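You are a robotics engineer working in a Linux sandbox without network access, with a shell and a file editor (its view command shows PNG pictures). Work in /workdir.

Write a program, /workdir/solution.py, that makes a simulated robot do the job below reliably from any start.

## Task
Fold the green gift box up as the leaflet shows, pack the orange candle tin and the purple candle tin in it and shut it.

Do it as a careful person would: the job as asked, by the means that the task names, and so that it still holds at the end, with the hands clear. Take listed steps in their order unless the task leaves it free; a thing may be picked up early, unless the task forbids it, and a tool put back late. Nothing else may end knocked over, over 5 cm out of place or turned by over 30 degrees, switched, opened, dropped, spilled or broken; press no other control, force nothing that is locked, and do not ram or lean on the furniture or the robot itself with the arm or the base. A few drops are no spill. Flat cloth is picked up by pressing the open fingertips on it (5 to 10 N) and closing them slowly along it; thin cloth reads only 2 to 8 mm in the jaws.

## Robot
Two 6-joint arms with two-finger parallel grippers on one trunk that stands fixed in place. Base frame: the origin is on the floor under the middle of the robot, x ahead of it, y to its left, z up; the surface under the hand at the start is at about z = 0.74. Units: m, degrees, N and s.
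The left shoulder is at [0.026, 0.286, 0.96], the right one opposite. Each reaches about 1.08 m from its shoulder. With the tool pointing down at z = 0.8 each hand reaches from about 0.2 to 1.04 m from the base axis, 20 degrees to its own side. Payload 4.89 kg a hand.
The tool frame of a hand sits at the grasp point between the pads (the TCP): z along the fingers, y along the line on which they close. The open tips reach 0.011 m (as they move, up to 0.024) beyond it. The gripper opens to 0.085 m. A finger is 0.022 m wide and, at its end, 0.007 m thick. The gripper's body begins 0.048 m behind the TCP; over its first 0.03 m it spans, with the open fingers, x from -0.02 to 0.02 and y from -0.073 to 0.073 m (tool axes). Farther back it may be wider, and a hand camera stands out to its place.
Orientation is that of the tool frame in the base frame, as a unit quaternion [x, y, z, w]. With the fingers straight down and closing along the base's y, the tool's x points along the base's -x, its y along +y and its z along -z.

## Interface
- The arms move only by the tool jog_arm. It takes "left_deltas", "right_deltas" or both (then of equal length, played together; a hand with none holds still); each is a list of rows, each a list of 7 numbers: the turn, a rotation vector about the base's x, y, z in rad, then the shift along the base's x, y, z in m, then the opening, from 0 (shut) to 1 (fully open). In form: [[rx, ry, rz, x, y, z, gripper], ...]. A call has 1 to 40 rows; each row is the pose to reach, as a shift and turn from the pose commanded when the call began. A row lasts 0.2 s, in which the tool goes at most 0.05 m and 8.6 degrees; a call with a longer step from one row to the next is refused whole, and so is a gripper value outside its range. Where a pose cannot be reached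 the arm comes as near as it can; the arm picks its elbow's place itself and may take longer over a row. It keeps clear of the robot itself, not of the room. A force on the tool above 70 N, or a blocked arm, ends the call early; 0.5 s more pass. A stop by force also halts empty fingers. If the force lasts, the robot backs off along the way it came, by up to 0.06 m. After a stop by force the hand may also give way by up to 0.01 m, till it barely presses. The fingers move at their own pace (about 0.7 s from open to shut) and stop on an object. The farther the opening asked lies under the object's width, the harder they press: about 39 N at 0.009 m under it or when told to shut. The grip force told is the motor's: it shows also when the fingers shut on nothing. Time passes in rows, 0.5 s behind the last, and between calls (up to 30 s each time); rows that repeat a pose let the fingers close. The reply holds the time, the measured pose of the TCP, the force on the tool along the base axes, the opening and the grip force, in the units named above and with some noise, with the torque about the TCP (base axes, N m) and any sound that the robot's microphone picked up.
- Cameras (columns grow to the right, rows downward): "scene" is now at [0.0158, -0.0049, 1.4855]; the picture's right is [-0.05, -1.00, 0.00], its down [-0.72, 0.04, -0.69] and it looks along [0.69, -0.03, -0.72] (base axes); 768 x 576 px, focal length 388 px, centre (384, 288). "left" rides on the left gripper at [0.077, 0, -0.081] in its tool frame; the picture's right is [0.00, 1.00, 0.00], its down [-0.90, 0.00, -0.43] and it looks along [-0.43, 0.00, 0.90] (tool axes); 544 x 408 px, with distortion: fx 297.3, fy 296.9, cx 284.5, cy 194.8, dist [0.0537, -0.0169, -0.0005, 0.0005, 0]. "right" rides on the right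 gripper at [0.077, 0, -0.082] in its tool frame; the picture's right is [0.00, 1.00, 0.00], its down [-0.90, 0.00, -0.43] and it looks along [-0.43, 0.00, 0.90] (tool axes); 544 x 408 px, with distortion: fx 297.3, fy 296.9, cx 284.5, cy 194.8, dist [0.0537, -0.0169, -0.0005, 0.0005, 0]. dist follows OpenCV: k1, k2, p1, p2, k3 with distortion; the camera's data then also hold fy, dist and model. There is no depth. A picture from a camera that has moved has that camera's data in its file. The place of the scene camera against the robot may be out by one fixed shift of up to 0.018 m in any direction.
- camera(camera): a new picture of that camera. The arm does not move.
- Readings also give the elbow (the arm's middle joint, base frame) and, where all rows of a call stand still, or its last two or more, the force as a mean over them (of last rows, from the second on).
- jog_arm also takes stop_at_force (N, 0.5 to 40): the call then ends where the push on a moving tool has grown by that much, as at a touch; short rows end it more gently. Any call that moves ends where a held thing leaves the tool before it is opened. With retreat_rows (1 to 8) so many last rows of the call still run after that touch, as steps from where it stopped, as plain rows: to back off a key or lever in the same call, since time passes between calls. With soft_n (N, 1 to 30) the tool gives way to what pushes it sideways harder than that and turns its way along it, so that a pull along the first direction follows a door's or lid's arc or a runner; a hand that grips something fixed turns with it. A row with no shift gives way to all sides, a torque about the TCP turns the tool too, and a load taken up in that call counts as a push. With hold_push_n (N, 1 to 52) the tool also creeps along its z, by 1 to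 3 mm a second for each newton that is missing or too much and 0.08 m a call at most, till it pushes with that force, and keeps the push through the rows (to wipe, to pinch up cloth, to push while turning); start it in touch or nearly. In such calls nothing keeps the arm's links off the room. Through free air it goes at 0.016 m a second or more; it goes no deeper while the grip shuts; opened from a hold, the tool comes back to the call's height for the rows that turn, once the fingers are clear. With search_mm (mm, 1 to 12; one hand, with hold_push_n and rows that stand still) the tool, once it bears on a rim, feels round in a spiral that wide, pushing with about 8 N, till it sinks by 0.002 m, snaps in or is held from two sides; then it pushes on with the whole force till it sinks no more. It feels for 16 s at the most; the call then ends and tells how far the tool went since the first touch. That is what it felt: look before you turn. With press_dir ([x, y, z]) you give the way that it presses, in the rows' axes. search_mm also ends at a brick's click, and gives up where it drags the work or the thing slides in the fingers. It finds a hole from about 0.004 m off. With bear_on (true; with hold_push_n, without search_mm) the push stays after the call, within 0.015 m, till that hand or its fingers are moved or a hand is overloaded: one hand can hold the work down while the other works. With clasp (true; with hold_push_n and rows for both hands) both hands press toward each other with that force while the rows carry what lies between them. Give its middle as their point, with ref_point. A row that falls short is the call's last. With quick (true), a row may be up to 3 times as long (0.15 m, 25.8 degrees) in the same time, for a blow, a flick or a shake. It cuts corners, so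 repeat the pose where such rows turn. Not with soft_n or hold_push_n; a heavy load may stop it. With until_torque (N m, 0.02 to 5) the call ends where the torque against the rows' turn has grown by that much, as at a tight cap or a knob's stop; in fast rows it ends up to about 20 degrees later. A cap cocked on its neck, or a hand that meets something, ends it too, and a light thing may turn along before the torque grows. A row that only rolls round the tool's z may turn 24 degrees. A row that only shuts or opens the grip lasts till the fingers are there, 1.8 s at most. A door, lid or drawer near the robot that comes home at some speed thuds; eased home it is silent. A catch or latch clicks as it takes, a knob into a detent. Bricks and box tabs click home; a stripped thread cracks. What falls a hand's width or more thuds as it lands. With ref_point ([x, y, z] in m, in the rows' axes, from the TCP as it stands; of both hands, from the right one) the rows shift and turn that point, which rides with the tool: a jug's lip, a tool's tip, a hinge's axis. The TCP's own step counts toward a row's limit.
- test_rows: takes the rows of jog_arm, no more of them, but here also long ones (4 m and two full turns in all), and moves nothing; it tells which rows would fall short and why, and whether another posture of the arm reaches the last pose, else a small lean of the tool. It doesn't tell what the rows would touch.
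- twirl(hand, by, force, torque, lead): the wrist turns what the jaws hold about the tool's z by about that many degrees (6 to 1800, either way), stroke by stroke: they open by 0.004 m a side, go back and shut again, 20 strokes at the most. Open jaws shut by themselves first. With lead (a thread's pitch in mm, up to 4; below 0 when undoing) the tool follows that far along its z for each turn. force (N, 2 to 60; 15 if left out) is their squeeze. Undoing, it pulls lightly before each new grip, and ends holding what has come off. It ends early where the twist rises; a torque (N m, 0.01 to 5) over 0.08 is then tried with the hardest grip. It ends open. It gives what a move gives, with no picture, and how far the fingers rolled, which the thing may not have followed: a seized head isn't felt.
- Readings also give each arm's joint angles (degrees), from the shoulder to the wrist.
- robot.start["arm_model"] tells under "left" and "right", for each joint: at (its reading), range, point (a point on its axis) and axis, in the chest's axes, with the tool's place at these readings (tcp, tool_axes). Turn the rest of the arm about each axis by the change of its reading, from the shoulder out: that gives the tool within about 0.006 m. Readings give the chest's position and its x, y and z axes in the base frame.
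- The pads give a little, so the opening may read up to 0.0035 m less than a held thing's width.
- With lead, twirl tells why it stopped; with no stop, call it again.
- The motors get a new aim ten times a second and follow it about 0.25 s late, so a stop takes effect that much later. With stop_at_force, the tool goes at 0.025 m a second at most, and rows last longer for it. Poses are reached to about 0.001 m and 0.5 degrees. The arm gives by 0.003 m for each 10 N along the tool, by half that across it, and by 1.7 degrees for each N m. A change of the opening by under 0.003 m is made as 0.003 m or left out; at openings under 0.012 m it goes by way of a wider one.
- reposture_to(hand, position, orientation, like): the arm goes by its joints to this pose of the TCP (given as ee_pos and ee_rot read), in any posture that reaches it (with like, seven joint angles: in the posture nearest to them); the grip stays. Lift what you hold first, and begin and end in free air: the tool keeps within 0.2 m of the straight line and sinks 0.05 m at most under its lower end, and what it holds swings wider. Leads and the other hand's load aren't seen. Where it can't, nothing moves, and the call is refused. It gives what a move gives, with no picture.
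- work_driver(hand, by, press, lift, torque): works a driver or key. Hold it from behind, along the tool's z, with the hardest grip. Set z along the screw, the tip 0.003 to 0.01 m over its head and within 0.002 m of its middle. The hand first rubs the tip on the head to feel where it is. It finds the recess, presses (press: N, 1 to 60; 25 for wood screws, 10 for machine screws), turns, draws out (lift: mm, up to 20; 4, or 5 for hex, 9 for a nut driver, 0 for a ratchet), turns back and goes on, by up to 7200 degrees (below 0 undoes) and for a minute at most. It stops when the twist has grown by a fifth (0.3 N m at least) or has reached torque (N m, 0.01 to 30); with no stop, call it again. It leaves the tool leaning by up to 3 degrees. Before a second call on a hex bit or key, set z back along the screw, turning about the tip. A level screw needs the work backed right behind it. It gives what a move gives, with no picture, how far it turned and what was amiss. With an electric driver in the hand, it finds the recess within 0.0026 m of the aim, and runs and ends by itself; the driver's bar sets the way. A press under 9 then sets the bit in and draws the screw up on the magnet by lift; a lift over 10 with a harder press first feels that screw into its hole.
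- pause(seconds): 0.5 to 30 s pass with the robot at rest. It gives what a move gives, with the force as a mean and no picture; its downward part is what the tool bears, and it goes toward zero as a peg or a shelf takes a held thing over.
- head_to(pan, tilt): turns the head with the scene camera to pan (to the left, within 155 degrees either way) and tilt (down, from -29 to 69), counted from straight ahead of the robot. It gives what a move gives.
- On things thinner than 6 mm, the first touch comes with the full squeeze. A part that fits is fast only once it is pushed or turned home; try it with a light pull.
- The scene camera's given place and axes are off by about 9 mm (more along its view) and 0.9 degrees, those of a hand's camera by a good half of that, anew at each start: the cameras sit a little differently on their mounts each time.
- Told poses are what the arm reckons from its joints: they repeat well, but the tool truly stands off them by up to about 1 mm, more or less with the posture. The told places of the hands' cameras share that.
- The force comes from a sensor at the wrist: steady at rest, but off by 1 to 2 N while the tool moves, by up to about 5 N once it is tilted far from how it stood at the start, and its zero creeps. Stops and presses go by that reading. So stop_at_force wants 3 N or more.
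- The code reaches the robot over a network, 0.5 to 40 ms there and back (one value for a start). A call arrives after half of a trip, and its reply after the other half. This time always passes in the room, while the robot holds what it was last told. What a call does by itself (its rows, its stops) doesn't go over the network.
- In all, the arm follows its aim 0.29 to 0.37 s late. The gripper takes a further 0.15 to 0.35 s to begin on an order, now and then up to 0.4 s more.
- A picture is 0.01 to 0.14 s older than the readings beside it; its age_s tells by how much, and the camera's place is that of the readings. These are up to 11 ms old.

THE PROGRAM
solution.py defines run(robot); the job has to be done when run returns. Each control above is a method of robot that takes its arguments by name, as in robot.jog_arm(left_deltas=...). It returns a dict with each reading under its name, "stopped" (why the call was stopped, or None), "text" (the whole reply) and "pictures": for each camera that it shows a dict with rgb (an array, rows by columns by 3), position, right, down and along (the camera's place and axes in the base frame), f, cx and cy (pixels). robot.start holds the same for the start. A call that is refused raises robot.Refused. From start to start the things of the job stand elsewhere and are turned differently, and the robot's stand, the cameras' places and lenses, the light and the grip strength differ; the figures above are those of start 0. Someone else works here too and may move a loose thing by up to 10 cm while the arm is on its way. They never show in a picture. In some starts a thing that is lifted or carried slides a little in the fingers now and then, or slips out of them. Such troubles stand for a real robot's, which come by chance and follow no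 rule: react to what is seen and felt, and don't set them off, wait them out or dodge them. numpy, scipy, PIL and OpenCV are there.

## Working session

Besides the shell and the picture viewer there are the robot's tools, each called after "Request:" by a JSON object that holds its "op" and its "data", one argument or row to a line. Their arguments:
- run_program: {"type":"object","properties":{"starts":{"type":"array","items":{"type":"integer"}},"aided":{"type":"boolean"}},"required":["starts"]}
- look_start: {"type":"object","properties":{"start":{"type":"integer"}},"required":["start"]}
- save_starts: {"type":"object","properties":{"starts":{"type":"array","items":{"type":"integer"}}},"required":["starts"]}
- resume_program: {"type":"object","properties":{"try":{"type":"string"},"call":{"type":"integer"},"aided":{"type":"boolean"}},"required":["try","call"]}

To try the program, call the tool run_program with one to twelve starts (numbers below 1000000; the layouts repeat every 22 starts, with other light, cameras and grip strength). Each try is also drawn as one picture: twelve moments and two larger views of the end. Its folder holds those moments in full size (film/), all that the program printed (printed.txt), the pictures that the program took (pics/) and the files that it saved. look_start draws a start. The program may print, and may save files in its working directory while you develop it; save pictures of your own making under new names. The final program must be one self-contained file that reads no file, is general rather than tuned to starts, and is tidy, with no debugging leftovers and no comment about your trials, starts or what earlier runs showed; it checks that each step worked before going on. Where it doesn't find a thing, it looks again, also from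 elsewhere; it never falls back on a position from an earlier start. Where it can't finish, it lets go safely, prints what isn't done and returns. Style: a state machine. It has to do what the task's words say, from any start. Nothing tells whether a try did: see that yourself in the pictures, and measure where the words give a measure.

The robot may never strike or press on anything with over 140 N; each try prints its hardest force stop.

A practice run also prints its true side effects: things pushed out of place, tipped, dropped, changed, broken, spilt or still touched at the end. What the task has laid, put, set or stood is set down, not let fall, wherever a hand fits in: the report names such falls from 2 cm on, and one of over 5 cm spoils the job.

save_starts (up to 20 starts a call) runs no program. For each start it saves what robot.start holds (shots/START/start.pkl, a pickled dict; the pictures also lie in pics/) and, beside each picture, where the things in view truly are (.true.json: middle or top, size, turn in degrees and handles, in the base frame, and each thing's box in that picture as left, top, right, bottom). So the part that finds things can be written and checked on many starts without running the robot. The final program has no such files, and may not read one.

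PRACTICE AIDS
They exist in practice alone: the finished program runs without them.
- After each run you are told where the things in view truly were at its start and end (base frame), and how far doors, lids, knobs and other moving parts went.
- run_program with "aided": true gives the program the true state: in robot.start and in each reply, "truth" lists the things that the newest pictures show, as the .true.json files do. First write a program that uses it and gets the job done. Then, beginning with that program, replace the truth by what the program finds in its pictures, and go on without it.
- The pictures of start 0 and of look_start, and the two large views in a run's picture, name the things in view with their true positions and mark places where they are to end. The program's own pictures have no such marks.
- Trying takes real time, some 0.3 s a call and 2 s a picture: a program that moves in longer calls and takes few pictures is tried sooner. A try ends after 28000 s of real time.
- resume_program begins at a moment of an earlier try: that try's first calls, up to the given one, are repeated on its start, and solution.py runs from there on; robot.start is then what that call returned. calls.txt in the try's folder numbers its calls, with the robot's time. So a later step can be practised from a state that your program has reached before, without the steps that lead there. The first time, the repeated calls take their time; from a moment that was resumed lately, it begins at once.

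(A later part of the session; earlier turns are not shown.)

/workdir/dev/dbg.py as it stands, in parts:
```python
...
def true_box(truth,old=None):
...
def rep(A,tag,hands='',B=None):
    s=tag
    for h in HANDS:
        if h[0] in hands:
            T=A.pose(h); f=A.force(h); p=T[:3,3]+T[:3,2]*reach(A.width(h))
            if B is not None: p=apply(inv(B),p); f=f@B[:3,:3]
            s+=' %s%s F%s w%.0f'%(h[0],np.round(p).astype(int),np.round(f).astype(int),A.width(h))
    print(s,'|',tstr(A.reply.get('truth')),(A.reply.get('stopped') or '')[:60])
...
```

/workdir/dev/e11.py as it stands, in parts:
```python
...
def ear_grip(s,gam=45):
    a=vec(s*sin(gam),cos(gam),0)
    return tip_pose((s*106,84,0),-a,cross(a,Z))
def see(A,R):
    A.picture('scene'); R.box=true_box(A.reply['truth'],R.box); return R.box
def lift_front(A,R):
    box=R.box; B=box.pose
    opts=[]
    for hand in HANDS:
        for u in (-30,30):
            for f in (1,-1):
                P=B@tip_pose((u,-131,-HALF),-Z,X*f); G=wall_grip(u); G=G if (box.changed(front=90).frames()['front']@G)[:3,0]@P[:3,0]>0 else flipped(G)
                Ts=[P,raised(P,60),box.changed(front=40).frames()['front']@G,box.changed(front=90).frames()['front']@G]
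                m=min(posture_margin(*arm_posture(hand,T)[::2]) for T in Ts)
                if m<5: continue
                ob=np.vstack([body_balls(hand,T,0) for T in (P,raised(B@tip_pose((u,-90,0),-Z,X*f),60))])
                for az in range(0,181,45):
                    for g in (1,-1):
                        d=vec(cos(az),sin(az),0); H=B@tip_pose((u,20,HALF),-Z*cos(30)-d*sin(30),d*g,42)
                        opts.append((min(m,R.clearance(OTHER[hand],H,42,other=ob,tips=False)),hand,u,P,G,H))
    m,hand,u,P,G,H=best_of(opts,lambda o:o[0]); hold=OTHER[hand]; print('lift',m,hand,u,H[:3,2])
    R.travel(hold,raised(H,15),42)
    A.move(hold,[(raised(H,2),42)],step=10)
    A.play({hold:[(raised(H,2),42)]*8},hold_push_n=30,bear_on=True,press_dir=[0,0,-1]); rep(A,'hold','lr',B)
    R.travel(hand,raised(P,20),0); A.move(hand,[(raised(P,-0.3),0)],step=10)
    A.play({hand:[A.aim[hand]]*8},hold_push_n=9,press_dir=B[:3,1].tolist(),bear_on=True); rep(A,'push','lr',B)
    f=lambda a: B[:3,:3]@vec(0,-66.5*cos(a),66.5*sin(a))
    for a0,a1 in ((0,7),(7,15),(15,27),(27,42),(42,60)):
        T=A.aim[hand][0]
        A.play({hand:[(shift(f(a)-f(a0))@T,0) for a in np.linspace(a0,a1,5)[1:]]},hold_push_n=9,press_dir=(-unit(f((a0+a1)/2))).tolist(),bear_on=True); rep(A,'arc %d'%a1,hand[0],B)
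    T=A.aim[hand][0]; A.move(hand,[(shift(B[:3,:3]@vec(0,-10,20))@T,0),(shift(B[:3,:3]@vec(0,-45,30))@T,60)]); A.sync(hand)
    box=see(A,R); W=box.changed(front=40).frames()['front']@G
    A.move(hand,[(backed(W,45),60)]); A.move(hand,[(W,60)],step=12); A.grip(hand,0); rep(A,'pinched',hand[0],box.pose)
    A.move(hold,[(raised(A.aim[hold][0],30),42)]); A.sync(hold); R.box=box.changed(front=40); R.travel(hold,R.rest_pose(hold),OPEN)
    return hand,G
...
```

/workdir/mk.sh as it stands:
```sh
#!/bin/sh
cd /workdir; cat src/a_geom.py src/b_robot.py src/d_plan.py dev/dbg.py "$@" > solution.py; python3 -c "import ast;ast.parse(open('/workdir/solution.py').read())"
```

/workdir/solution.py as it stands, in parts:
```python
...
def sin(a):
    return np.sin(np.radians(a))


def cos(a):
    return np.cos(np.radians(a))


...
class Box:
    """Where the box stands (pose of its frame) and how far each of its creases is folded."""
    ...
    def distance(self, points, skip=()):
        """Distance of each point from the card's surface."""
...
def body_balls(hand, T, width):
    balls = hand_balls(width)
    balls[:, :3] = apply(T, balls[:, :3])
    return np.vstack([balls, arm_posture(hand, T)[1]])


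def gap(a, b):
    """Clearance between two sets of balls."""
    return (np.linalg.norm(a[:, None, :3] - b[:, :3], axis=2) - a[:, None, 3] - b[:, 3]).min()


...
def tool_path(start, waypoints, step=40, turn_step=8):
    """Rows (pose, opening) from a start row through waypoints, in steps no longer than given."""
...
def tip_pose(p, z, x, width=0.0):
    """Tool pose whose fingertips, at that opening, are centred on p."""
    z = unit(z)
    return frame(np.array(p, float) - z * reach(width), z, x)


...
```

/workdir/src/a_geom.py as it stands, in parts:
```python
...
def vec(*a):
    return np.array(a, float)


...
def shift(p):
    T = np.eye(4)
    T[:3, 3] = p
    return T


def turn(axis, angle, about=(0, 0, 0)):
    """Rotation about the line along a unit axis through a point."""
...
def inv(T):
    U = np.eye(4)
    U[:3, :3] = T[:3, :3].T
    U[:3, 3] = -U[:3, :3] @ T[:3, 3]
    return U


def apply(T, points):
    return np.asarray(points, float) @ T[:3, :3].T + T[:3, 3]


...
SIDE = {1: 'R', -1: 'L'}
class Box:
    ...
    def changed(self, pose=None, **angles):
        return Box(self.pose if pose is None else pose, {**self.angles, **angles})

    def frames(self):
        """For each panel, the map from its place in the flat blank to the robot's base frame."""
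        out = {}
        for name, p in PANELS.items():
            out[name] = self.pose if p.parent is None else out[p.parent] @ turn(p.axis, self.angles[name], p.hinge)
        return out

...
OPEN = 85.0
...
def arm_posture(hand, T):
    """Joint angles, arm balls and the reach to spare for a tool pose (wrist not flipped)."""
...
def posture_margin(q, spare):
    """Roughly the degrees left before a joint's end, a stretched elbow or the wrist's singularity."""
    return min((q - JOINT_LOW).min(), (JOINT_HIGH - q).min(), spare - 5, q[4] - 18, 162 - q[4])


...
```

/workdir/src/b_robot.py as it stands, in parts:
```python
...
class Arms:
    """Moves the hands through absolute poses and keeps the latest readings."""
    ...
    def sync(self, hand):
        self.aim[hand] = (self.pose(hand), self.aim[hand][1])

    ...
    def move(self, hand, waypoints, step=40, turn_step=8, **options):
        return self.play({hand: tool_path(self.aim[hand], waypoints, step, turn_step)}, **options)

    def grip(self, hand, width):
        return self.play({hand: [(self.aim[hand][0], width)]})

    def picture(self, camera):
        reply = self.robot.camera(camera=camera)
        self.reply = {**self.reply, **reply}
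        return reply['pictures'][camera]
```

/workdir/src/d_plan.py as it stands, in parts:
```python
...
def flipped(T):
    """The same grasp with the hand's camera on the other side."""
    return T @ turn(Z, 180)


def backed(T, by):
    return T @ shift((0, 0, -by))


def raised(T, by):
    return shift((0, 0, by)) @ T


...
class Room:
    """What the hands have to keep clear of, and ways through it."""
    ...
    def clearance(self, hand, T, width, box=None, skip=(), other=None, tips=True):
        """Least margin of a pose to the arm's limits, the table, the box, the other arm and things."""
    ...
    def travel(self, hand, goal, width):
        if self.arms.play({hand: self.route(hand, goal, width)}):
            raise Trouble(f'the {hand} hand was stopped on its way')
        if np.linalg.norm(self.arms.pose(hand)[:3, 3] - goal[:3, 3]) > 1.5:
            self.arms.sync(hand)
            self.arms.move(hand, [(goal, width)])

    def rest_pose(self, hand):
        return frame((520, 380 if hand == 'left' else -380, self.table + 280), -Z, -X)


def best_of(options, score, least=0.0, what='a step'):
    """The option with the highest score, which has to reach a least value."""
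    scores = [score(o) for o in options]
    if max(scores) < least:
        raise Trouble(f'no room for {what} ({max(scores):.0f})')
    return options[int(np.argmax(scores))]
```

Request:
{"op": "run_program", "data": {
  "starts": [10],
  "aided": true
}}

```text
start 10: the program ran to its end; ended at 53 s after 25 calls; force stops 0; side effects: none; picture: runs/019_start10/film.png
truly, at the start (base frame, m): green gift box middle [0.75, -0.037, 0.741], turned -88.0 degrees; candle tin middle [0.921, 0.158, 0.751], turned 178.0 degrees; green gift box inside top [0.754, -0.037, 0.743], turned -88.0 degrees; candle tin middle [0.765, -0.329, 0.751], turned -92.0 degrees; green gift box left inner wall middle [0.744, 0.158, 0.741], turned to 0.0 degrees (shut 90.0, open 0.0); green gift box left front ear middle [0.661, 0.069, 0.741], turned to -0.0 degrees (shut 90.0, open 0.0); green gift box left wall top middle [0.745, 0.121, 0.741], turned to 0.0 degrees (shut 90.0, open 0.0); green gift box left outer wall middle [0.746, 0.085, 0.741], turned to -0.0 degrees (shut 90.0, open 0.0); dome nut middle [0.675, -0.655, 0.758], turned -90.0 degrees; green gift box left back ear middle [0.833, 0.074, 0.741], turned to 0.0 degrees (shut 90.0, open 0.0); green gift box front wall middle [0.663, -0.04, 0.741], turned to 0.0 degrees (shut 90.0, open 0.0); green gift box back wall middle [0.838, -0.035, 0.741], turned to -0.0 degrees (shut 90.0, open 0.0); green gift box left lid wing middle [0.92, 0.07, 0.741], turned to 0.0 degrees (shut 90.0, open 0.0); new cartridge middle [0.773, -0.635, 0.774], turned -90.0 degrees
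truly, at the end (base frame, m): green gift box middle [0.654, -0.001, 0.742], turned -90.0 degrees; candle tin middle [0.921, 0.158, 0.751], turned 178.0 degrees; green gift box inside top [0.658, -0.001, 0.743], turned -90.0 degrees; candle tin middle [0.765, -0.329, 0.751], turned -92.0 degrees; green gift box front wall middle [0.59, 0.0, 0.773], turned to 71.4 degrees (shut 90.0, open 0.0); green gift box left front ear middle [0.59, 0.108, 0.772], turned to -1.1 degrees (shut 90.0, open 0.0); green gift box right front ear middle [0.589, -0.109, 0.772], turned to -1.1 degrees (shut 90.0, open 0.0); green gift box left outer wall middle [0.655, 0.121, 0.742], turned to 0.0 degrees (shut 90.0, open 0.0); green gift box left wall top middle [0.655, 0.158, 0.742], turned to -0.0 degrees (shut 90.0, open 0.0); green gift box right outer wall middle [0.654, -0.123, 0.742], turned to 0.1 degrees (shut 90.0, open 0.0); green gift box back wall middle [0.742, -0.001, 0.741], turned to 0.0 degrees (shut 90.0, open 0.0); green gift box left inner wall middle [0.655, 0.195, 0.742], turned to -0.0 degrees (shut 90.0, open 0.0); green gift box left back ear middle [0.741, 0.108, 0.742], turned to 0.1 degrees (shut 90.0, open 0.0); green gift box right wall top middle [0.654, -0.159, 0.742], turned to 0.0 degrees (shut 90.0, open 0.0); green gift box right back ear middle [0.74, -0.11, 0.742], turned to 0.2 degrees (shut 90.0, open 0.0); green gift box right inner wall middle [0.654, -0.196, 0.742], turned to 0.0 degrees (shut 90.0, open 0.0)
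truly, parts that move: green gift box left inner wall turns from 90 (shut) to 0 (open) degrees: 0 at the start, 0 to 0 on the way, -0 at the end; green gift box left front ear turns from 90 (shut) to 0 (open) degrees: -0 at the start, -4.5 to -0 on the way, -1.1 at the end; green gift box left wall top turns from 90 (shut) to 0 (open) degrees: 0 at the start, 0 to 0 on the way, -0 at the end; green gift box left outer wall turns from 90 (shut) to 0 (open) degrees: -0 at the start, -0 to 0.1 on the way, 0 at the end; green gift box left back ear turns from 90 (shut) to 0 (open) degrees: 0 at the start, 0 to 0.1 on the way, 0.1 at the end; green gift box front wall turns from 90 (shut) to 0 (open) degrees: 0 at the start, 0 to 139.1 on the way, 71.4 at the end; green gift box back wall turns from 90 (shut) to 0 (open) degrees: -0 at the start, -0 to 1.2 on the way, 0 at the end; green gift box left lid wing turns from 90 (shut) to 0 (open) degrees: 0 at the start, 0 to 0 on the way, 0 at the end
lift 27.50511776651524 left -30 [-0.4  0.3 -0.9]
hold l[-246 -118  281] F[0 0 0] w85 r[-29  21   6] F[ 0 -7 27] w44 |  @750,-37,741 y-88 t0 
push l[ -30 -125   -1] F[ 0 -6  3] w0 r[-29  22   6] F[ 0 -6 29] w43 |  @751,-37,741 y-88 t0 
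arc 7 l[ -30 -124    5] F[ 0 -9 -1] w0 | front=5 @752,-37,741 y-88 t0 
arc 15 l[ -31 -122   14] F[ 0 -6 -2] w0 | front=13 @753,-37,741 y-88 t0 
arc 27 l[ -31 -117   27] F[  0 -10   0] w0 | front=24 @753,-37,741 y-88 t0 
arc 42 l[ -31 -107   42] F[-1 -8  3] w0 | front=41 @753,-37,741 y-88 t0 
arc 60 l[-30 -89  57] F[-1 -7  5] w0 | front=61 @753,-37,741 y-88 t0 
pinched l[-29 -87  27] F[ 0 -1 -1] w3 | front=40 @753,-37,741 y-88 t0 
free l[-29 -87  27] F[ 1 -1  0] w3 | front=39 @754,-37,742 y-88 t0 
left [[   1.    -0.    -0.   -29.9]
 [  -0.    -0.     1.  -120.5]
 [   0.    -1.    -0.     0.3]
 [   0.     0.     0.     1. ]]
moved l[-29 -67  41] F[0 1 1] w3 | front=71 @656,0,742 y-90 t1 
over l[-30 -20  29] F[3 1 6] w3 | back=1 front=139 frontearL=-4 frontearR=-4 @656,0,743 y-90 t1 
back l[-29 -68  41] F[0 1 0] w3 | front=72 frontearL=-1 frontearR=-1 @654,-1,742 y-90 t0 
open l[-29 -68  43] F[0 1 0] w40 | front=71 frontearL=-1 frontearR=-1 @654,-1,742 y-90 t0 
off | front=71 frontearL=-1 frontearR=-1 @654,-1,742 y-90 t0
```

```bash
cd /workdir; cat runs/019_start10/calls.txt | tail -8; python3 - <<'E'
s=open('/workdir/dev/e11.py').read()
open('/workdir/dev/common.py','w').write(s[:s.index('def lift_front')]+'''
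def quiet(A):
    A.robot.head_to(pan=150,tilt=0); A.picture('scene')
''')
E
cat > dev/e12.py <<'E'
def run(robot):
    A=Arms(robot); R=Room(A); R.box=true_box(robot.start['truth']); box=R.box; B=box.pose
    hand,other,s='left','right',1
    A.aim[hand]=(A.aim[hand][0],0)
    G=inv(box.frames()['front'])@A.aim[hand][0]
    tilt=lambda b: box.changed(B@turn(X,b,vec(0,-54,0)))
    A.move(hand,[(tilt(b).frames()['front']@G,0) for b in range(6,43,6)]); see(A,R); rep(A,'tilted','l',B)
    print([ (t['name'],t['centre']) for t in A.reply['truth'] if 'right back ear' in t['name']], apply(tilt(42).frames()['backearR'],(109,87,0)))
    R.box=tilt(42); E=ear_grip(s)
    E=best_of([E,flipped(E)],lambda E:min(R.clearance(other,box.changed(back=a).frames()['back']@E,3,box.changed(back=a),('backearR',),tips=False) for a in (42,72,110,140)),-5)
    T=R.box.frames()['back']@E
    R.travel(other,backed(T,60),60); A.move(other,[(T,60)],step=15); rep(A,'in','r',B); A.grip(other,0); rep(A,'shut','lr',B)
    A.grip(hand,50); A.move(hand,[(backed(A.aim[hand][0],50),50)]); rep(A,'handed','r',B); R.travel(hand,R.rest_pose(hand),OPEN)
    see(A,R); rep(A,'free','r',B)
    at=lambda a: (raised(box.changed(back=a).frames()['back']@E,1.5),0)
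    A.move(other,[at(60)],step=12); see(A,R); rep(A,'down','r',B)
    print(inv(R.box.frames()['back'])@A.aim[other][0]@shift((0,0,23.7)))
    for r in (range(66,103,6),range(108,127,6),(132,138,141,141)):
        A.move(other,[at(a) for a in r]); rep(A,'over','r',B)
    A.move(other,[at(a) for a in range(135,71,-7)]); rep(A,'back','r',B)
    A.grip(other,40); rep(A,'open','r',B)
    A.move(other,[(backed(A.aim[other][0],60),40)]); see(A,R); rep(A,'off'); quiet(A)
E
./mk.sh dev/common.py dev/e12.py
```

```text
18 40.5 s jog_arm
19 40.5 s camera
20 43.8 s jog_arm
21 47.0 s jog_arm
22 50.5 s jog_arm
23 52.0 s jog_arm
24 53.0 s jog_arm
25 53.0 s camera
```

Request:
{"op": "resume_program", "data": {
  "try": "019_start10",
  "call": 22,
  "aided": true
}}

```text
start 10: the program ran to its end; ended at 82 s after 20 calls; force stops 0; side effects: none; picture: runs/020_start10/film.png
truly, at the start (base frame, m): green gift box middle [0.75, -0.037, 0.741], turned -88.0 degrees; candle tin middle [0.921, 0.158, 0.751], turned 178.0 degrees; green gift box inside top [0.754, -0.037, 0.743], turned -88.0 degrees; candle tin middle [0.765, -0.329, 0.751], turned -92.0 degrees; green gift box left inner wall middle [0.744, 0.158, 0.741], turned to 0.0 degrees (shut 90.0, open 0.0); green gift box left front ear middle [0.661, 0.069, 0.741], turned to -0.0 degrees (shut 90.0, open 0.0); green gift box left wall top middle [0.745, 0.121, 0.741], turned to 0.0 degrees (shut 90.0, open 0.0); green gift box left outer wall middle [0.746, 0.085, 0.741], turned to -0.0 degrees (shut 90.0, open 0.0); dome nut middle [0.675, -0.655, 0.758], turned -90.0 degrees; green gift box left back ear middle [0.833, 0.074, 0.741], turned to 0.0 degrees (shut 90.0, open 0.0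); green gift box front wall middle [0.663, -0.04, 0.741], turned to 0.0 degrees (shut 90.0, open 0.0); green gift box back wall middle [0.838, -0.035, 0.741], turned to -0.0 degrees (shut 90.0, open 0.0); green gift box left lid wing middle [0.92, 0.07, 0.741], turned to 0.0 degrees (shut 90.0, open 0.0); new cartridge middle [0.773, -0.635, 0.774], turned -90.0 degrees
truly, at the end (base frame, m): green gift box middle [0.653, -0.001, 0.742], turned -90.0 degrees; candle tin middle [0.921, 0.158, 0.751], turned 178.0 degrees; green gift box inside top [0.657, -0.001, 0.743], turned -90.0 degrees; green gift box right back ear middle [0.739, -0.11, 0.742], turned to 0.2 degrees (shut 90.0, open 0.0); green gift box right wall top middle [0.653, -0.16, 0.742], turned to 0.0 degrees (shut 90.0, open 0.0); green gift box right inner wall middle [0.653, -0.196, 0.742], turned to 0.0 degrees (shut 90.0, open 0.0); green gift box right outer wall middle [0.653, -0.123, 0.742], turned to 0.2 degrees (shut 90.0, open 0.0); green gift box right lid wing middle [0.826, -0.102, 0.742], turned to 0.2 degrees (shut 90.0, open 0.0); green gift box right front ear middle [0.58, -0.11, 0.767], turned to -1.1 degrees (shut 90.0, open 0.0); green gift box back wall middle [0.74, -0.001, 0.742], turned to -0.2 degrees (shut 90.0, open 0.0); green gift box lid middle [0.826, -0.001, 0.742], turned to 0.2 degrees (shut 90.0, open 0.0); green gift box front wall middle [0.579, -0.001, 0.768], turned to 53.5 degrees (shut 90.0, open 0.0); green gift box tuck flap middle [0.908, 0.0, 0.742], turned to -0.0 degrees (shut 90.0, open 0.0); green gift box left back ear middle [0.739, 0.108, 0.742], turned to 0.1 degrees (shut 90.0, open 0.0); green gift box left lid wing middle [0.826, 0.101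, 0.742], turned to 0.1 degrees (shut 90.0, open 0.0); green gift box left outer wall middle [0.653, 0.121, 0.742], turned to 0.3 degrees (shut 90.0, open 0.0)
truly, parts that move: green gift box left inner wall turns from 90 (shut) to 0 (open) degrees: 0 at the start, 0 to 0 on the way, -0 at the end; green gift box left front ear turns from 90 (shut) to 0 (open) degrees: -0 at the start, -4.5 to -0 on the way, -1.1 at the end; green gift box left wall top turns from 90 (shut) to 0 (open) degrees: 0 at the start, 0 to 0 on the way, -0 at the end; green gift box left outer wall turns from 90 (shut) to 0 (open) degrees: -0 at the start, -0 to 0.3 on the way, 0.3 at the end; green gift box left back ear turns from 90 (shut) to 0 (open) degrees: 0 at the start, 0 to 0.1 on the way, 0.1 at the end; green gift box front wall turns from 90 (shut) to 0 (open) degrees: 0 at the start, 0 to 139.1 on the way, 53.5 at the end; green gift box back wall turns from 90 (shut) to 0 (open) degrees: -0 at the start, -0.3 to 1.2 on the way, -0.2 at the end; green gift box left lid wing turns from 90 (shut) to 0 (open) degrees: 0 at the start, 0 to 0.1 on the way, 0.1 at the end
tilted l[-29 -92  22] F[ 0 -1 -1] w3 | front=34 frontearL=-1 frontearR=-1 @654,-1,745 y-90 t3 
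[('green gift box right back ear', [0.74, -0.11, 0.75])] [ 704.5 -109.8  835.9]
in r[110  51  95] F[-1 -2  2] w60 | front=33 frontearL=-1 frontearR=-1 @654,-1,744 y-90 t2 
shut l[-29 -92  22] F[ 0 -1  0] w3 r[106  48  93] F[-1 -1  2] w0 | front=33 frontearL=-1 frontearR=-1 @654,-1,744 y-90 t2 
handed r[106  48  93] F[-1 -2  2] w0 | front=54 frontearL=-1 frontearR=-1 @653,-1,742 y-90 t0 
free r[106  48  93] F[-1 -1  2] w0 | front=54 frontearR=-1 @653,-1,742 y-90 t0 
down r[105  69  28] F[-2 -3  1] w0 | front=54 frontearR=-1 @653,-1,742 y-90 t0 
[[  0.7  -0.   -0.7 105.9]
 [ -0.4  -0.9  -0.3  69.6]
 [ -0.6   0.5  -0.6  27.5]
 [  0.    0.    0.    1. ]]
over r[106  48  31] F[-2 -2  1] w0 | front=54 frontearR=-1 @653,-1,742 y-90 t0 
over r[106  37  27] F[-3 -2  0] w0 | front=54 frontearL=-1 frontearR=-1 @653,-1,742 y-90 t0 
over r[106  31  21] F[-2 -2  0] w0 | front=54 frontearL=-1 frontearR=-1 @653,-1,742 y-90 t0 
back r[106  63  31] F[-2 -2  1] w0 | front=54 frontearR=-1 @653,-1,742 y-90 t0 
open r[107  64  31] F[-2 -3  0] w40 | front=54 frontearR=-1 @653,-1,742 y-90 t0 
off | front=54 frontearR=-1 @653,-1,742 y-90 t0
```

```bash
cd /workdir; cat > dev/e12.py <<'E'
def run(robot):
    A=Arms(robot); R=Room(A); R.box=true_box(robot.start['truth']); box=R.box; B=box.pose; xe=545
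    hand,other,s='left','right',1
    A.aim[hand]=(A.aim[hand][0],0)
    G=inv(box.frames()['front'])@A.aim[hand][0]
    B=shift((xe+80,80,B[2,3]))@turn(Z,180); box=box.changed(B)
    print(arm_posture(hand,A.aim[hand][0])[0],arm_posture(hand,box.frames()['front']@G)[0])
    A.move(hand,[(raised(box.frames()['front']@G,1),0),(box.frames()['front']@G,0)],step=15,turn_step=6); box=see(A,R); rep(A,'turned','l',B); B=box.pose
    E=ear_grip(s)
    E=best_of([E,flipped(E)],lambda E:min(posture_margin(*arm_posture(other,box.changed(back=a).frames()['back']@E)[::2]) for a in (25,72,110,140)),-5)
    T=box.changed(back=25).frames()['back']@E
    print([round(R.clearance(other,box.changed(back=a).frames()['back']@E,3,box.changed(back=a),('backearR',),tips=False)) for a in (42,72,110,140)])
    R.table=600; R.travel(other,backed(T,70),70); R.table=740; A.move(other,[(T,70)],step=15); rep(A,'in','r',B); A.grip(other,0); rep(A,'shut','lr',B)
    at=lambda a: (raised(box.changed(back=a).frames()['back']@E,1.),0)
    A.grip(hand,50); A.move(hand,[(backed(A.aim[hand][0],50),50)]); rep(A,'handed','r',B); R.travel(hand,R.rest_pose(hand),OPEN)
    A.move(other,[at(a) for a in range(30,61,6)],step=12); see(A,R); rep(A,'60','r',B)
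    print(inv(R.box.frames()['back'])@A.aim[other][0]@shift((0,0,23.7)))
    for r in (range(66,103,6),range(108,127,6),(132,138,141,141)):
        A.move(other,[at(a) for a in r]); rep(A,'over','r',B)
    A.move(other,[at(a) for a in range(135,71,-7)]); rep(A,'back','r',B)
    A.grip(other,40); rep(A,'open','r',B)
    A.move(other,[(backed(A.aim[other][0],60),40)]); see(A,R); rep(A,'off')
E
./mk.sh dev/common.py dev/e12.py
```

```text
(no output)
```

Request:
{"op": "resume_program", "data": {
  "try": "019_start10",
  "call": 22,
  "aided": true
}}

```text
start 10: the program ran to its end; ended at 83 s after 18 calls; force stops 0; side effects: none; picture: runs/021_start10/film.png
truly, at the start (base frame, m): green gift box middle [0.75, -0.037, 0.741], turned -88.0 degrees; candle tin middle [0.921, 0.158, 0.751], turned 178.0 degrees; green gift box inside top [0.754, -0.037, 0.743], turned -88.0 degrees; candle tin middle [0.765, -0.329, 0.751], turned -92.0 degrees; green gift box left inner wall middle [0.744, 0.158, 0.741], turned to 0.0 degrees (shut 90.0, open 0.0); green gift box left front ear middle [0.661, 0.069, 0.741], turned to -0.0 degrees (shut 90.0, open 0.0); green gift box left wall top middle [0.745, 0.121, 0.741], turned to 0.0 degrees (shut 90.0, open 0.0); green gift box left outer wall middle [0.746, 0.085, 0.741], turned to -0.0 degrees (shut 90.0, open 0.0); dome nut middle [0.675, -0.655, 0.758], turned -90.0 degrees; green gift box left back ear middle [0.833, 0.074, 0.741], turned to 0.0 degrees (shut 90.0, open 0.0); green gift box front wall middle [0.663, -0.04, 0.741], turned to 0.0 degrees (shut 90.0, open 0.0); green gift box back wall middle [0.838, -0.035, 0.741], turned to -0.0 degrees (shut 90.0, open 0.0);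 green gift box left lid wing middle [0.92, 0.07, 0.741], turned to 0.0 degrees (shut 90.0, open 0.0); new cartridge middle [0.773, -0.635, 0.774], turned -90.0 degrees
truly, at the end (base frame, m): green gift box middle [0.627, 0.075, 0.741], turned 179.0 degrees; candle tin middle [0.921, 0.158, 0.751], turned 178.0 degrees; green gift box inside top [0.627, 0.071, 0.743], turned 179.0 degrees; candle tin middle [0.765, -0.329, 0.751], turned -92.0 degrees; green gift box right lid wing middle [0.524, -0.028, 0.85], turned to 0.2 degrees (shut 90.0, open 0.0); green gift box right back ear middle [0.518, 0.008, 0.771], turned to -0.6 degrees (shut 90.0, open 0.0); green gift box right wall top middle [0.469, 0.077, 0.74], turned to 0.0 degrees (shut 90.0, open 0.0); green gift box right inner wall middle [0.432, 0.077, 0.739], turned to 0.0 degrees (shut 90.0, open 0.0); green gift box right outer wall middle [0.505, 0.076, 0.741], turned to -1.6 degrees (shut 90.0, open 0.0); green gift box lid middle [0.626, -0.03, 0.85], turned to -0.5 degrees (shut 90.0, open 0.0); green gift box right front ear middle [0.519, 0.142, 0.771], turned to -1.1 degrees (shut 90.0, open 0.0); green gift box back wall middle [0.627, 0.007, 0.772], turned to 65.1 degrees (shut 90.0, open 0.0); green gift box tuck flap middle [0.626, -0.065, 0.924], turned to 0.0 degrees (shut 90.0, open 0.0); green gift box front wall middle [0.628, 0.14, 0.773], turned to 69.9 degrees (shut 90.0, open 0.0); green gift box left lid wing middle [0.728, -0.031, 0.85], turned to 0.1 degrees (shut 90.0, open 0.0); green gift box left back ear middle [0.735, 0.005, 0.77], turned to -1.2 degrees (shut 90.0, open 0.0)
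truly, parts that move: green gift box left inner wall turns from 90 (shut) to 0 (open) degrees: 0 at the start, 0 to 0 on the way, -0 at the end; green gift box left front ear turns from 90 (shut) to 0 (open) degrees: -0 at the start, -1.1 to -0 on the way, -1.1 at the end; green gift box left wall top turns from 90 (shut) to 0 (open) degrees: 0 at the start, 0 to 0 on the way, -0 at the end; green gift box left outer wall turns from 90 (shut) to 0 (open) degrees: -0 at the start, -0 to 0.1 on the way, 0.1 at the end; green gift box left back ear turns from 90 (shut) to 0 (open) degrees: 0 at the start, -3 to 0.1 on the way, -1.2 at the end; green gift box front wall turns from 90 (shut) to 0 (open) degrees: 0 at the start, 0 to 73.9 on the way, 69.9 at the end; green gift box back wall turns from 90 (shut) to 0 (open) degrees: -0 at the start, -0 to 137.7 on the way, 65.1 at the end; green gift box left lid wing turns from 90 (shut) to 0 (open) degrees: 0 at the start, 0 to 0.1 on the way, 0.1 at the end
[ 28.1  33.5 107.3 156.3  98.1 116.8] [  5.6  33.8 101.7 137.3  72.7   5.9]
turned l[-29 -66  42] F[0 1 0] w3 | front=72 frontearL=-1 frontearR=-1 @625,79,742 y-180 t0 
[-2, 14, 14, 6]
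in r[110  89  19] F[ 3 -4 -1] w70 | front=72 frontearL=-1 frontearR=-1 @625,79,742 y-180 t0 
shut l[-30 -67  41] F[0 1 1] w3 r[104  83  16] F[ 2 -4  0] w3 | back=23 front=74 frontearL=-1 frontearR=-1 @625,79,743 y-180 t2 
handed r[104  83  16] F[ 2 -3  1] w3 | back=23 front=71 frontearL=-1 backearR=2 frontearR=-1 @625,79,744 y-179 t2 
60 r[105  71  31] F[ 0 -2  1] w3 | back=58 front=71 backearR=2 frontearR=-1 @624,80,745 y-178 t3 
[[  0.7  -0.   -0.7 106.2]
 [ -0.7  -0.   -0.7  83.9]
 [ -0.    1.   -0.    3.1]
 [  0.    0.    0.    1. ]]
over r[104  51  33] F[0 0 0] w3 | back=101 front=70 backearR=2 frontearR=-1 @625,78,742 y-178 t1 
over r[104  39  28] F[-1  0 -1] w3 | back=125 front=70 frontearR=-1 @625,75,743 y-179 t1 
over r[105  32  24] F[0 0 1] w3 | back=138 front=70 backearL=-3 backearR=-4 frontearR=-1 outerR=-2 @627,73,748 y178 t5 
back r[103  67  32] F[ 0 -2 -1] w3 | back=73 front=70 backearL=-1 frontearR=-1 outerR=-2 @627,75,742 y179 t0 
open r[106  66  34] F[ 0 -2 -1] w40 | back=65 front=70 backearL=-1 frontearR=-1 outerR=-2 @627,75,741 y179 t0 
off | back=65 front=70 backearL=-1 frontearR=-1 outerR=-2 @627,75,741 y179 t0
```

```bash
cd /workdir; cat >> dev/common.py <<'E'
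def hold_grip(s,u=42,lean=25,depth=38):
    """grip on the front wall, on the side away from s"""
    a=vec(-s*sin(lean),-cos(lean),0)
    return tip_pose((-s*u,-54-depth,0),-a,-s*X)
def ear_grip2(wall,s,gam,t=27,h=32):
    d=-1 if wall=='front' else 1
    a=vec(s*sin(gam),d*cos(gam),0)
    return tip_pose((s*(85+t),d*(54+h),0),-a,s*X)
E
cat > dev/t2.py <<'E'
class FA: aim={}
R=Room(FA)
for xc in (640,740):
  B=shift((xc,0,741.5))@turn(Z,-90); box=Box(B,dict(front=78,back=66))
  H=box.frames()['front']@hold_grip(1); print('hold',R.clearance('left',H,3,box,('front',),tips=False)); ob=body_balls('left',H,3)
  for wall,gams in(('front',(0,15,30)),('back',(40,45,50,55))):
    for gam in gams:
      for f in (0,1):
        G=ear_grip2(wall,1,gam); G=flipped(G) if f else G; n=wall+'earR'; out=[]
        for e in (0,45,90,120,135,145,155):
            b=box.changed(**{n:e}); T=b.frames()[n]@G; bb=body_balls('right',T,3); bb=bb[bb[:,3]>3.6]
            out.append('%d/%d/%d'%(posture_margin(*arm_posture('right',T)[::2]),(b.distance(bb[:,:3],(n,))-bb[:,3]).min(),gap(bb,ob)))
        print(xc,wall,gam,f,*out)
E
./mk.sh dev/common.py dev/t2.py; python3 solution.py
```

```text
hold 9.69582709197931
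640 front 0 0 49/11/93 53/10/90 15/8/74 2/4/65 17/1/46 26/-2/28 36/-6/11
640 front 0 1 49/11/51 53/10/61 56/8/74 57/4/65 57/1/58 57/-2/49 56/-6/42
640 front 15 0 44/22/126 52/21/114 14/19/79 0/12/54 13/5/37 21/1/16 30/-3/3
640 front 15 1 44/22/84 56/21/83 67/19/79 65/12/54 61/5/47 59/1/34 57/-3/18
640 front 30 0 40/25/142 44/24/129 11/6/84 -1/14/47 8/7/33 15/3/14 22/-2/-10
640 front 30 1 40/25/122 50/24/110 66/23/84 64/14/47 58/7/33 54/3/18 50/-2/0
640 back 40 0 31/11/186 45/23/159 65/24/94 49/16/31 45/8/4 43/-7/3 43/-13/18
640 back 40 1 31/9/186 26/14/159 13/21/94 46/10/56 45/1/37 43/-7/31 43/-13/36
640 back 45 0 27/20/187 43/27/161 62/25/90 45/16/24 40/9/-2 39/-4/-2 38/-11/16
640 back 45 1 27/11/187 24/21/161 13/25/90 45/16/46 40/9/23 39/-4/10 38/-11/16
640 back 50 0 23/24/187 40/28/161 59/26/87 41/17/16 36/10/-7 34/-1/-8 34/-9/-2
640 back 50 1 23/14/187 23/28/161 13/26/87 41/17/29 36/10/9 34/-1/-8 34/-9/-2
640 back 55 0 18/28/188 37/28/161 57/22/84 37/5/10 31/5/-10 29/1/-25 30/-9/-21
640 back 55 1 18/19/188 21/28/161 13/27/84 37/18/10 31/11/-10 29/1/-25 30/-9/-21
hold 9.69582709197931
740 front 0 0 65/11/93 56/10/90 12/8/74 6/4/65 20/1/46 30/-2/28 39/-6/11
740 front 0 1 65/11/51 68/10/61 68/8/74 68/4/65 67/1/58 67/-2/49 67/-6/42
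740 front 15 0 59/22/126 50/21/114 11/19/79 3/12/54 16/5/37 25/1/16 34/-3/3
740 front 15 1 59/22/84 61/21/83 67/19/79 65/12/54 61/5/47 59/1/34 57/-3/18
740 front 30 0 42/25/142 43/24/129 9/6/84 1/14/47 11/7/33 18/3/14 26/-2/-10
740 front 30 1 42/25/122 50/24/110 59/23/84 54/14/47 55/7/33 52/3/18 49/-2/0
740 back 40 0 31/11/186 45/23/159 64/24/94 50/16/31 44/8/4 34/-7/3 0/-13/18
740 back 40 1 31/9/186 26/14/159 11/21/94 43/10/56 44/1/33 34/-7/25 0/-13/31
740 back 45 0 27/20/187 42/27/161 65/25/90 46/16/24 40/9/-2 37/-4/-2 2/-11/11
740 back 45 1 27/11/187 25/21/161 11/25/90 43/16/46 40/9/16 37/-4/4 2/-11/11
740 back 50 0 22/24/187 40/28/161 64/26/87 42/17/16 35/10/-7 33/-1/-15 4/-9/-8
740 back 50 1 22/14/187 24/28/161 11/26/87 42/17/29 35/10/2 33/-1/-15 4/-9/-8
740 back 55 0 18/28/188 37/28/161 62/22/84 38/5/10 31/5/-14 29/1/-32 7/-9/-27
740 back 55 1 18/19/188 22/28/161 10/27/84 38/18/10 31/11/-14 29/1/-32 7/-9/-27
```

```bash
cd /workdir; tail -3 runs/021_start10/calls.txt; cat > dev/e13.py <<'E'
def pinch(A,R,hand,T,opening=45,back=55):
    R.travel(hand,backed(T,back),opening); A.move(hand,[(T,opening)],step=15); A.grip(hand,0)
def unpinch(A,R,hand,opening=35,back=55):
    A.grip(hand,opening); A.move(hand,[(backed(A.aim[hand][0],back),opening)],step=20); A.sync(hand)
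def run(robot):
    A=Arms(robot); R=Room(A); R.box=true_box(robot.start['truth']); box=R.box; B=box.pose; xe=545
    hold,hand,s='left','right',1
    R.travel(hand,R.rest_pose(hand),OPEN)
    H=hold_grip(s,42,32)
    pinch(A,R,hold,box.frames()['front']@H); rep(A,'held','l',B)
    B=shift((xe+120,0,B[2,3]))@turn(Z,-90); box=box.changed(B,front=78)
    A.move(hold,[(raised(box.frames()['front']@H,1),0),(raised(box.frames()['front']@H,-1),0)],step=15,turn_step=6); box=see(A,R); rep(A,'turned','l',B); B=box.pose
    for wall,gam,top,f in(('back',42,136,0),('front',15,145,1)):
        n=wall+'ear'+SIDE[s]; G=ear_grip2(wall,s,gam); G=flipped(G) if f else G
        box=R.box; at=lambda e:(box.changed(**{n:e}).frames()[n]@G,0)
        pinch(A,R,hand,at(0)[0]); rep(A,'pinch','lr',B)
        A.move(hand,[at(e) for e in range(7,92,7)]); rep(A,'91','lr',B)
        A.move(hand,[at(e) for e in np.linspace(98,top,8)]+[at(top)]); rep(A,'top','lr',B)
        A.move(hand,[at(e) for e in np.linspace(top,0.55*top-4,10)[1:]]); unpinch(A,R,hand); see(A,R); rep(A,'off','l',B)
    R.travel(hand,R.rest_pose(hand),OPEN); see(A,R); rep(A,'end','l',B)
E
./mk.sh dev/common.py dev/e13.py
```

```text
38 81.8 s jog_arm
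39 82.9 s jog_arm
40 82.9 s camera
```

Request:
{"op": "resume_program", "data": {
  "try": "021_start10",
  "call": 40,
  "aided": true
}}

```text
start 10: the program ran to its end; ended at 141 s after 29 calls; force stops 0; side effects: gift box front is still touched; picture: runs/022_start10/film.png
truly, at the start (base frame, m): green gift box middle [0.75, -0.037, 0.741], turned -88.0 degrees; candle tin middle [0.921, 0.158, 0.751], turned 178.0 degrees; green gift box inside top [0.754, -0.037, 0.743], turned -88.0 degrees; candle tin middle [0.765, -0.329, 0.751], turned -92.0 degrees; green gift box left inner wall middle [0.744, 0.158, 0.741], turned to 0.0 degrees (shut 90.0, open 0.0); green gift box left front ear middle [0.661, 0.069, 0.741], turned to -0.0 degrees (shut 90.0, open 0.0); green gift box left wall top middle [0.745, 0.121, 0.741], turned to 0.0 degrees (shut 90.0, open 0.0); green gift box left outer wall middle [0.746, 0.085, 0.741], turned to -0.0 degrees (shut 90.0, open 0.0); dome nut middle [0.675, -0.655, 0.758], turned -90.0 degrees; green gift box left back ear middle [0.833, 0.074, 0.741], turned to 0.0 degrees (shut 90.0, open 0.0); green gift box front wall middle [0.663, -0.04, 0.741], turned to 0.0 degrees (shut 90.0, open 0.0); green gift box back wall middle [0.838, -0.035, 0.741], turned to -0.0 degrees (shut 90.0, open 0.0); green gift box left lid wing middle [0.92, 0.07, 0.741], turned to 0.0 degrees (shut 90.0, open 0.0); new cartridge middle [0.773, -0.635, 0.774], turned -90.0 degrees
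truly, at the end (base frame, m): green gift box middle [0.615, 0.07, 0.743], turned -177.0 degrees; candle tin middle [0.921, 0.158, 0.751], turned 178.0 degrees; green gift box inside top [0.615, 0.066, 0.745], turned -177.0 degrees; candle tin middle [0.765, -0.329, 0.751], turned -92.0 degrees; green gift box left front ear middle [0.72, 0.14, 0.776], turned to -0.5 degrees (shut 90.0, open 0.0); green gift box front wall middle [0.611, 0.135, 0.775], turned to 68.6 degrees (shut 90.0, open 0.0); green gift box left outer wall middle [0.737, 0.076, 0.745], turned to 0.6 degrees (shut 90.0, open 0.0); green gift box left wall top middle [0.774, 0.078, 0.746], turned to 1.1 degrees (shut 90.0, open 0.0); green gift box left inner wall middle [0.81, 0.079, 0.748], turned to 0.0 degrees (shut 90.0, open 0.0); green gift box left back ear middle [0.727, -0.001, 0.767], turned to -1.1 degrees (shut 90.0, open 0.0); green gift box back wall middle [0.619, -0.007, 0.766], turned to 47.4 degrees (shut 90.0, open 0.0); green gift box right front ear middle [0.505, 0.121, 0.775], turned to 20.4 degrees (shut 90.0, open 0.0); green gift box left lid wing middle [0.721, -0.047, 0.84], turned to 0.1 degrees (shut 90.0, open 0.0); green gift box right back ear middle [0.524, 0.005, 0.779], turned to 68.9 degrees (shut 90.0, open 0.0); green gift box lid middle [0.62, -0.052, 0.838], turned to 19.1 degrees (shut 90.0, open 0.0); green gift box right outer wall middle [0.493, 0.064, 0.74], turned to -1.5 degrees (shut 90.0, open 0.0)
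truly, parts that move: green gift box left inner wall turns from 90 (shut) to 0 (open) degrees: 0 at the start, 0 to 0 on the way, 0 at the end; green gift box left front ear turns from 90 (shut) to 0 (open) degrees: -0 at the start, -1.2 to -0 on the way, -0.5 at the end; green gift box left wall top turns from 90 (shut) to 0 (open) degrees: 0 at the start, 0 to 1.1 on the way, 1.1 at the end; green gift box left outer wall turns from 90 (shut) to 0 (open) degrees: -0 at the start, -0 to 2.5 on the way, 0.6 at the end; green gift box left back ear turns from 90 (shut) to 0 (open) degrees: 0 at the start, -3 to 0.1 on the way, -1.1 at the end; green gift box front wall turns from 90 (shut) to 0 (open) degrees: 0 at the start, 0 to 85 on the way, 68.6 at the end; green gift box back wall turns from 90 (shut) to 0 (open) degrees: -0 at the start, -0 to 137.7 on the way, 47.4 at the end; green gift box left lid wing turns from 90 (shut) to 0 (open) degrees: 0 at the start, 0 to 0.1 on the way, 0.1 at the end
held l[-42 -67  36] F[0 2 2] w3 | back=65 front=70 backearL=-1 frontearL=-1 frontearR=-1 outerR=-2 @628,75,742 y180 t0 
turned l[-138    2   36] F[ 1 -1  1] w3 | back=64 front=70 backearL=-1 frontearL=-1 frontearR=-1 outerR=-2 @629,69,742 y-178 t0 
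pinch l[-42 -67  36] F[0 2 2] w3 r[112  68  29] F[ 0 -2  0] w3 | back=64 front=69 frontearL=-1 frontearR=-1 outerR=-2 @629,69,742 y-178 t0 
91 l[-42 -68  36] F[1 3 1] w3 r[84 43 41] F[-1  0 -1] w3 | back=64 front=69 frontearL=-1 backearR=91 frontearR=-1 outerR=-2 @629,69,742 y-178 t0 
top l[-41 -67  36] F[2 3 2] w3 r[65 51 37] F[-1  0 -1] w3 | back=64 front=69 backearL=-1 frontearL=-1 backearR=136 frontearR=-1 outerR=-2 @629,69,742 y-178 t0 
off l[-41 -68  36] F[0 3 2] w3 | back=63 front=69 frontearL=-1 backearR=69 frontearR=-1 outerR=-2 @629,69,742 y-177 t0 
pinch l[-42 -67  36] F[1 3 2] w3 r[112 -64  29] F[-1  0 -1] w3 | back=52 front=69 frontearL=-1 lid=20 backearR=69 wingR=21 outerR=-2 tuck=18 @629,69,742 y-177 t0 
91 l[-41 -67  36] F[1 2 1] w3 r[107 -50  35] F[ 0  0 -1] w3 | back=51 front=69 frontearL=-1 lid=20 backearR=69 frontearR=35 wingR=21 outerR=-2 tuck=18 @629,69,742 y-177 t0 
top l[-41 -68  36] F[1 2 2] w3 r[107 -51  35] F[ 0  1 -1] w3 | back=51 front=69 frontearL=-1 lid=20 backearR=69 frontearR=35 wingR=21 outerR=-2 tuck=18 @629,69,742 y-178 t0 
off l[-41 -67  36] F[0 2 1] w3 | back=49 front=69 lid=20 backearR=69 frontearR=20 wingR=21 outerR=-2 tuck=18 @615,70,743 y-177 t1 
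end l[-42 -67  36] F[1 2 1] w3 | back=47 front=69 backearL=-1 topL=1 lid=19 backearR=69 frontearR=20 outerR=-2 @615,70,743 y-177 t1
```

```bash
cd /workdir; sed -n 41,70p runs/022_start10/calls.txt | tr '\n' ';' | cut -c1-1200; cat > dev/t2.py <<'E'
B=shift((627,75,741.5))@turn(Z,179); B1=shift((665,0,741.5))@turn(Z,-90); H=hold_grip(1,42,32)
for f in (0,1):
  G=flipped(H) if f else H
  for T,w in tool_path((Box(B,{'front':70}).frames()['front']@G,0),[(Box(B1,{'front':78}).frames()['front']@G,0)],15,16): print(f,arm_posture('left',T)[0],arm_posture('left',T)[2])
E
./mk.sh dev/common.py dev/t2.py; python3 solution.py
```

```text
41 86.0 s jog_arm;42 90.9 s jog_arm;43 92.0 s jog_arm;44 93.4 s jog_arm;45 95.1 s jog_arm;46 95.9 s jog_arm;47 96.0 s camera;48 100.0 s jog_arm;49 101.5 s jog_arm;50 102.9 s jog_arm;51 106.2 s jog_arm;52 108.6 s jog_arm;53 111.1 s jog_arm;54 112.5 s jog_arm;55 113.8 s jog_arm;56 113.8 s camera;57 120.3 s jog_arm;58 123.7 s jog_arm;59 124.8 s jog_arm;60 126.2 s jog_arm;61 127.9 s jog_arm;62 129.7 s jog_arm;63 130.6 s jog_arm;64 133.0 s jog_arm;65 134.3 s jog_arm;66 135.5 s jog_arm;67 135.5 s camera;68 141.1 s jog_arm;69 141.1 s camera;
0 [   4.7   49.1   71.5   90.8   66.4 -178. ] 153.87158811858728
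0 [   4.4   46.2   78.2   98.    62.4 -168.2] 182.4992975708309
0 [   4.2   43.4   84.9  106.4   58.9 -157.5] 213.61405739726524
0 [   4.3   40.8   91.4  116.    56.2 -145.8] 246.14002772664617
0 [   4.8   38.7   97.7  126.5   54.4 -133.1] 278.6715464526652
0 [   5.7   37.   103.3  137.8   53.9 -119.5] 309.5626315964744
0 [   7.    36.   108.2  149.1   54.7 -105.4] 337.19871912657123
0 [  9.   35.4 112.2 159.7  57.1 -91.2] 360.34470276110727
0 [ 11.4  35.1 115.2 168.8  61.  -77.2] 378.3094921793796
1 [ 4.7 49.1 71.5 90.8 66.4  2. ] 153.87158811858728
1 [ 4.4 46.2 78.2 98.  62.4 11.8] 182.4992975708309
1 [  4.2  43.4  84.9 106.4  58.9  22.5] 213.61405739726536
1 [  4.3  40.8  91.4 116.   56.2  34.2] 246.14002772664617
1 [  4.8  38.7  97.7 126.5  54.4  46.9] 278.6715464526653
1 [  5.7  37.  103.3 137.8  53.9  60.5] 309.5626315964744
1 [  7.   36.  108.2 149.1  54.7  74.6] 337.19871912657123
1 [  9.   35.4 112.2 159.7  57.1  88.8] 360.34470276110727
1 [ 11.4  35.1 115.2 168.8  61.  102.8] 378.3094921793796
```

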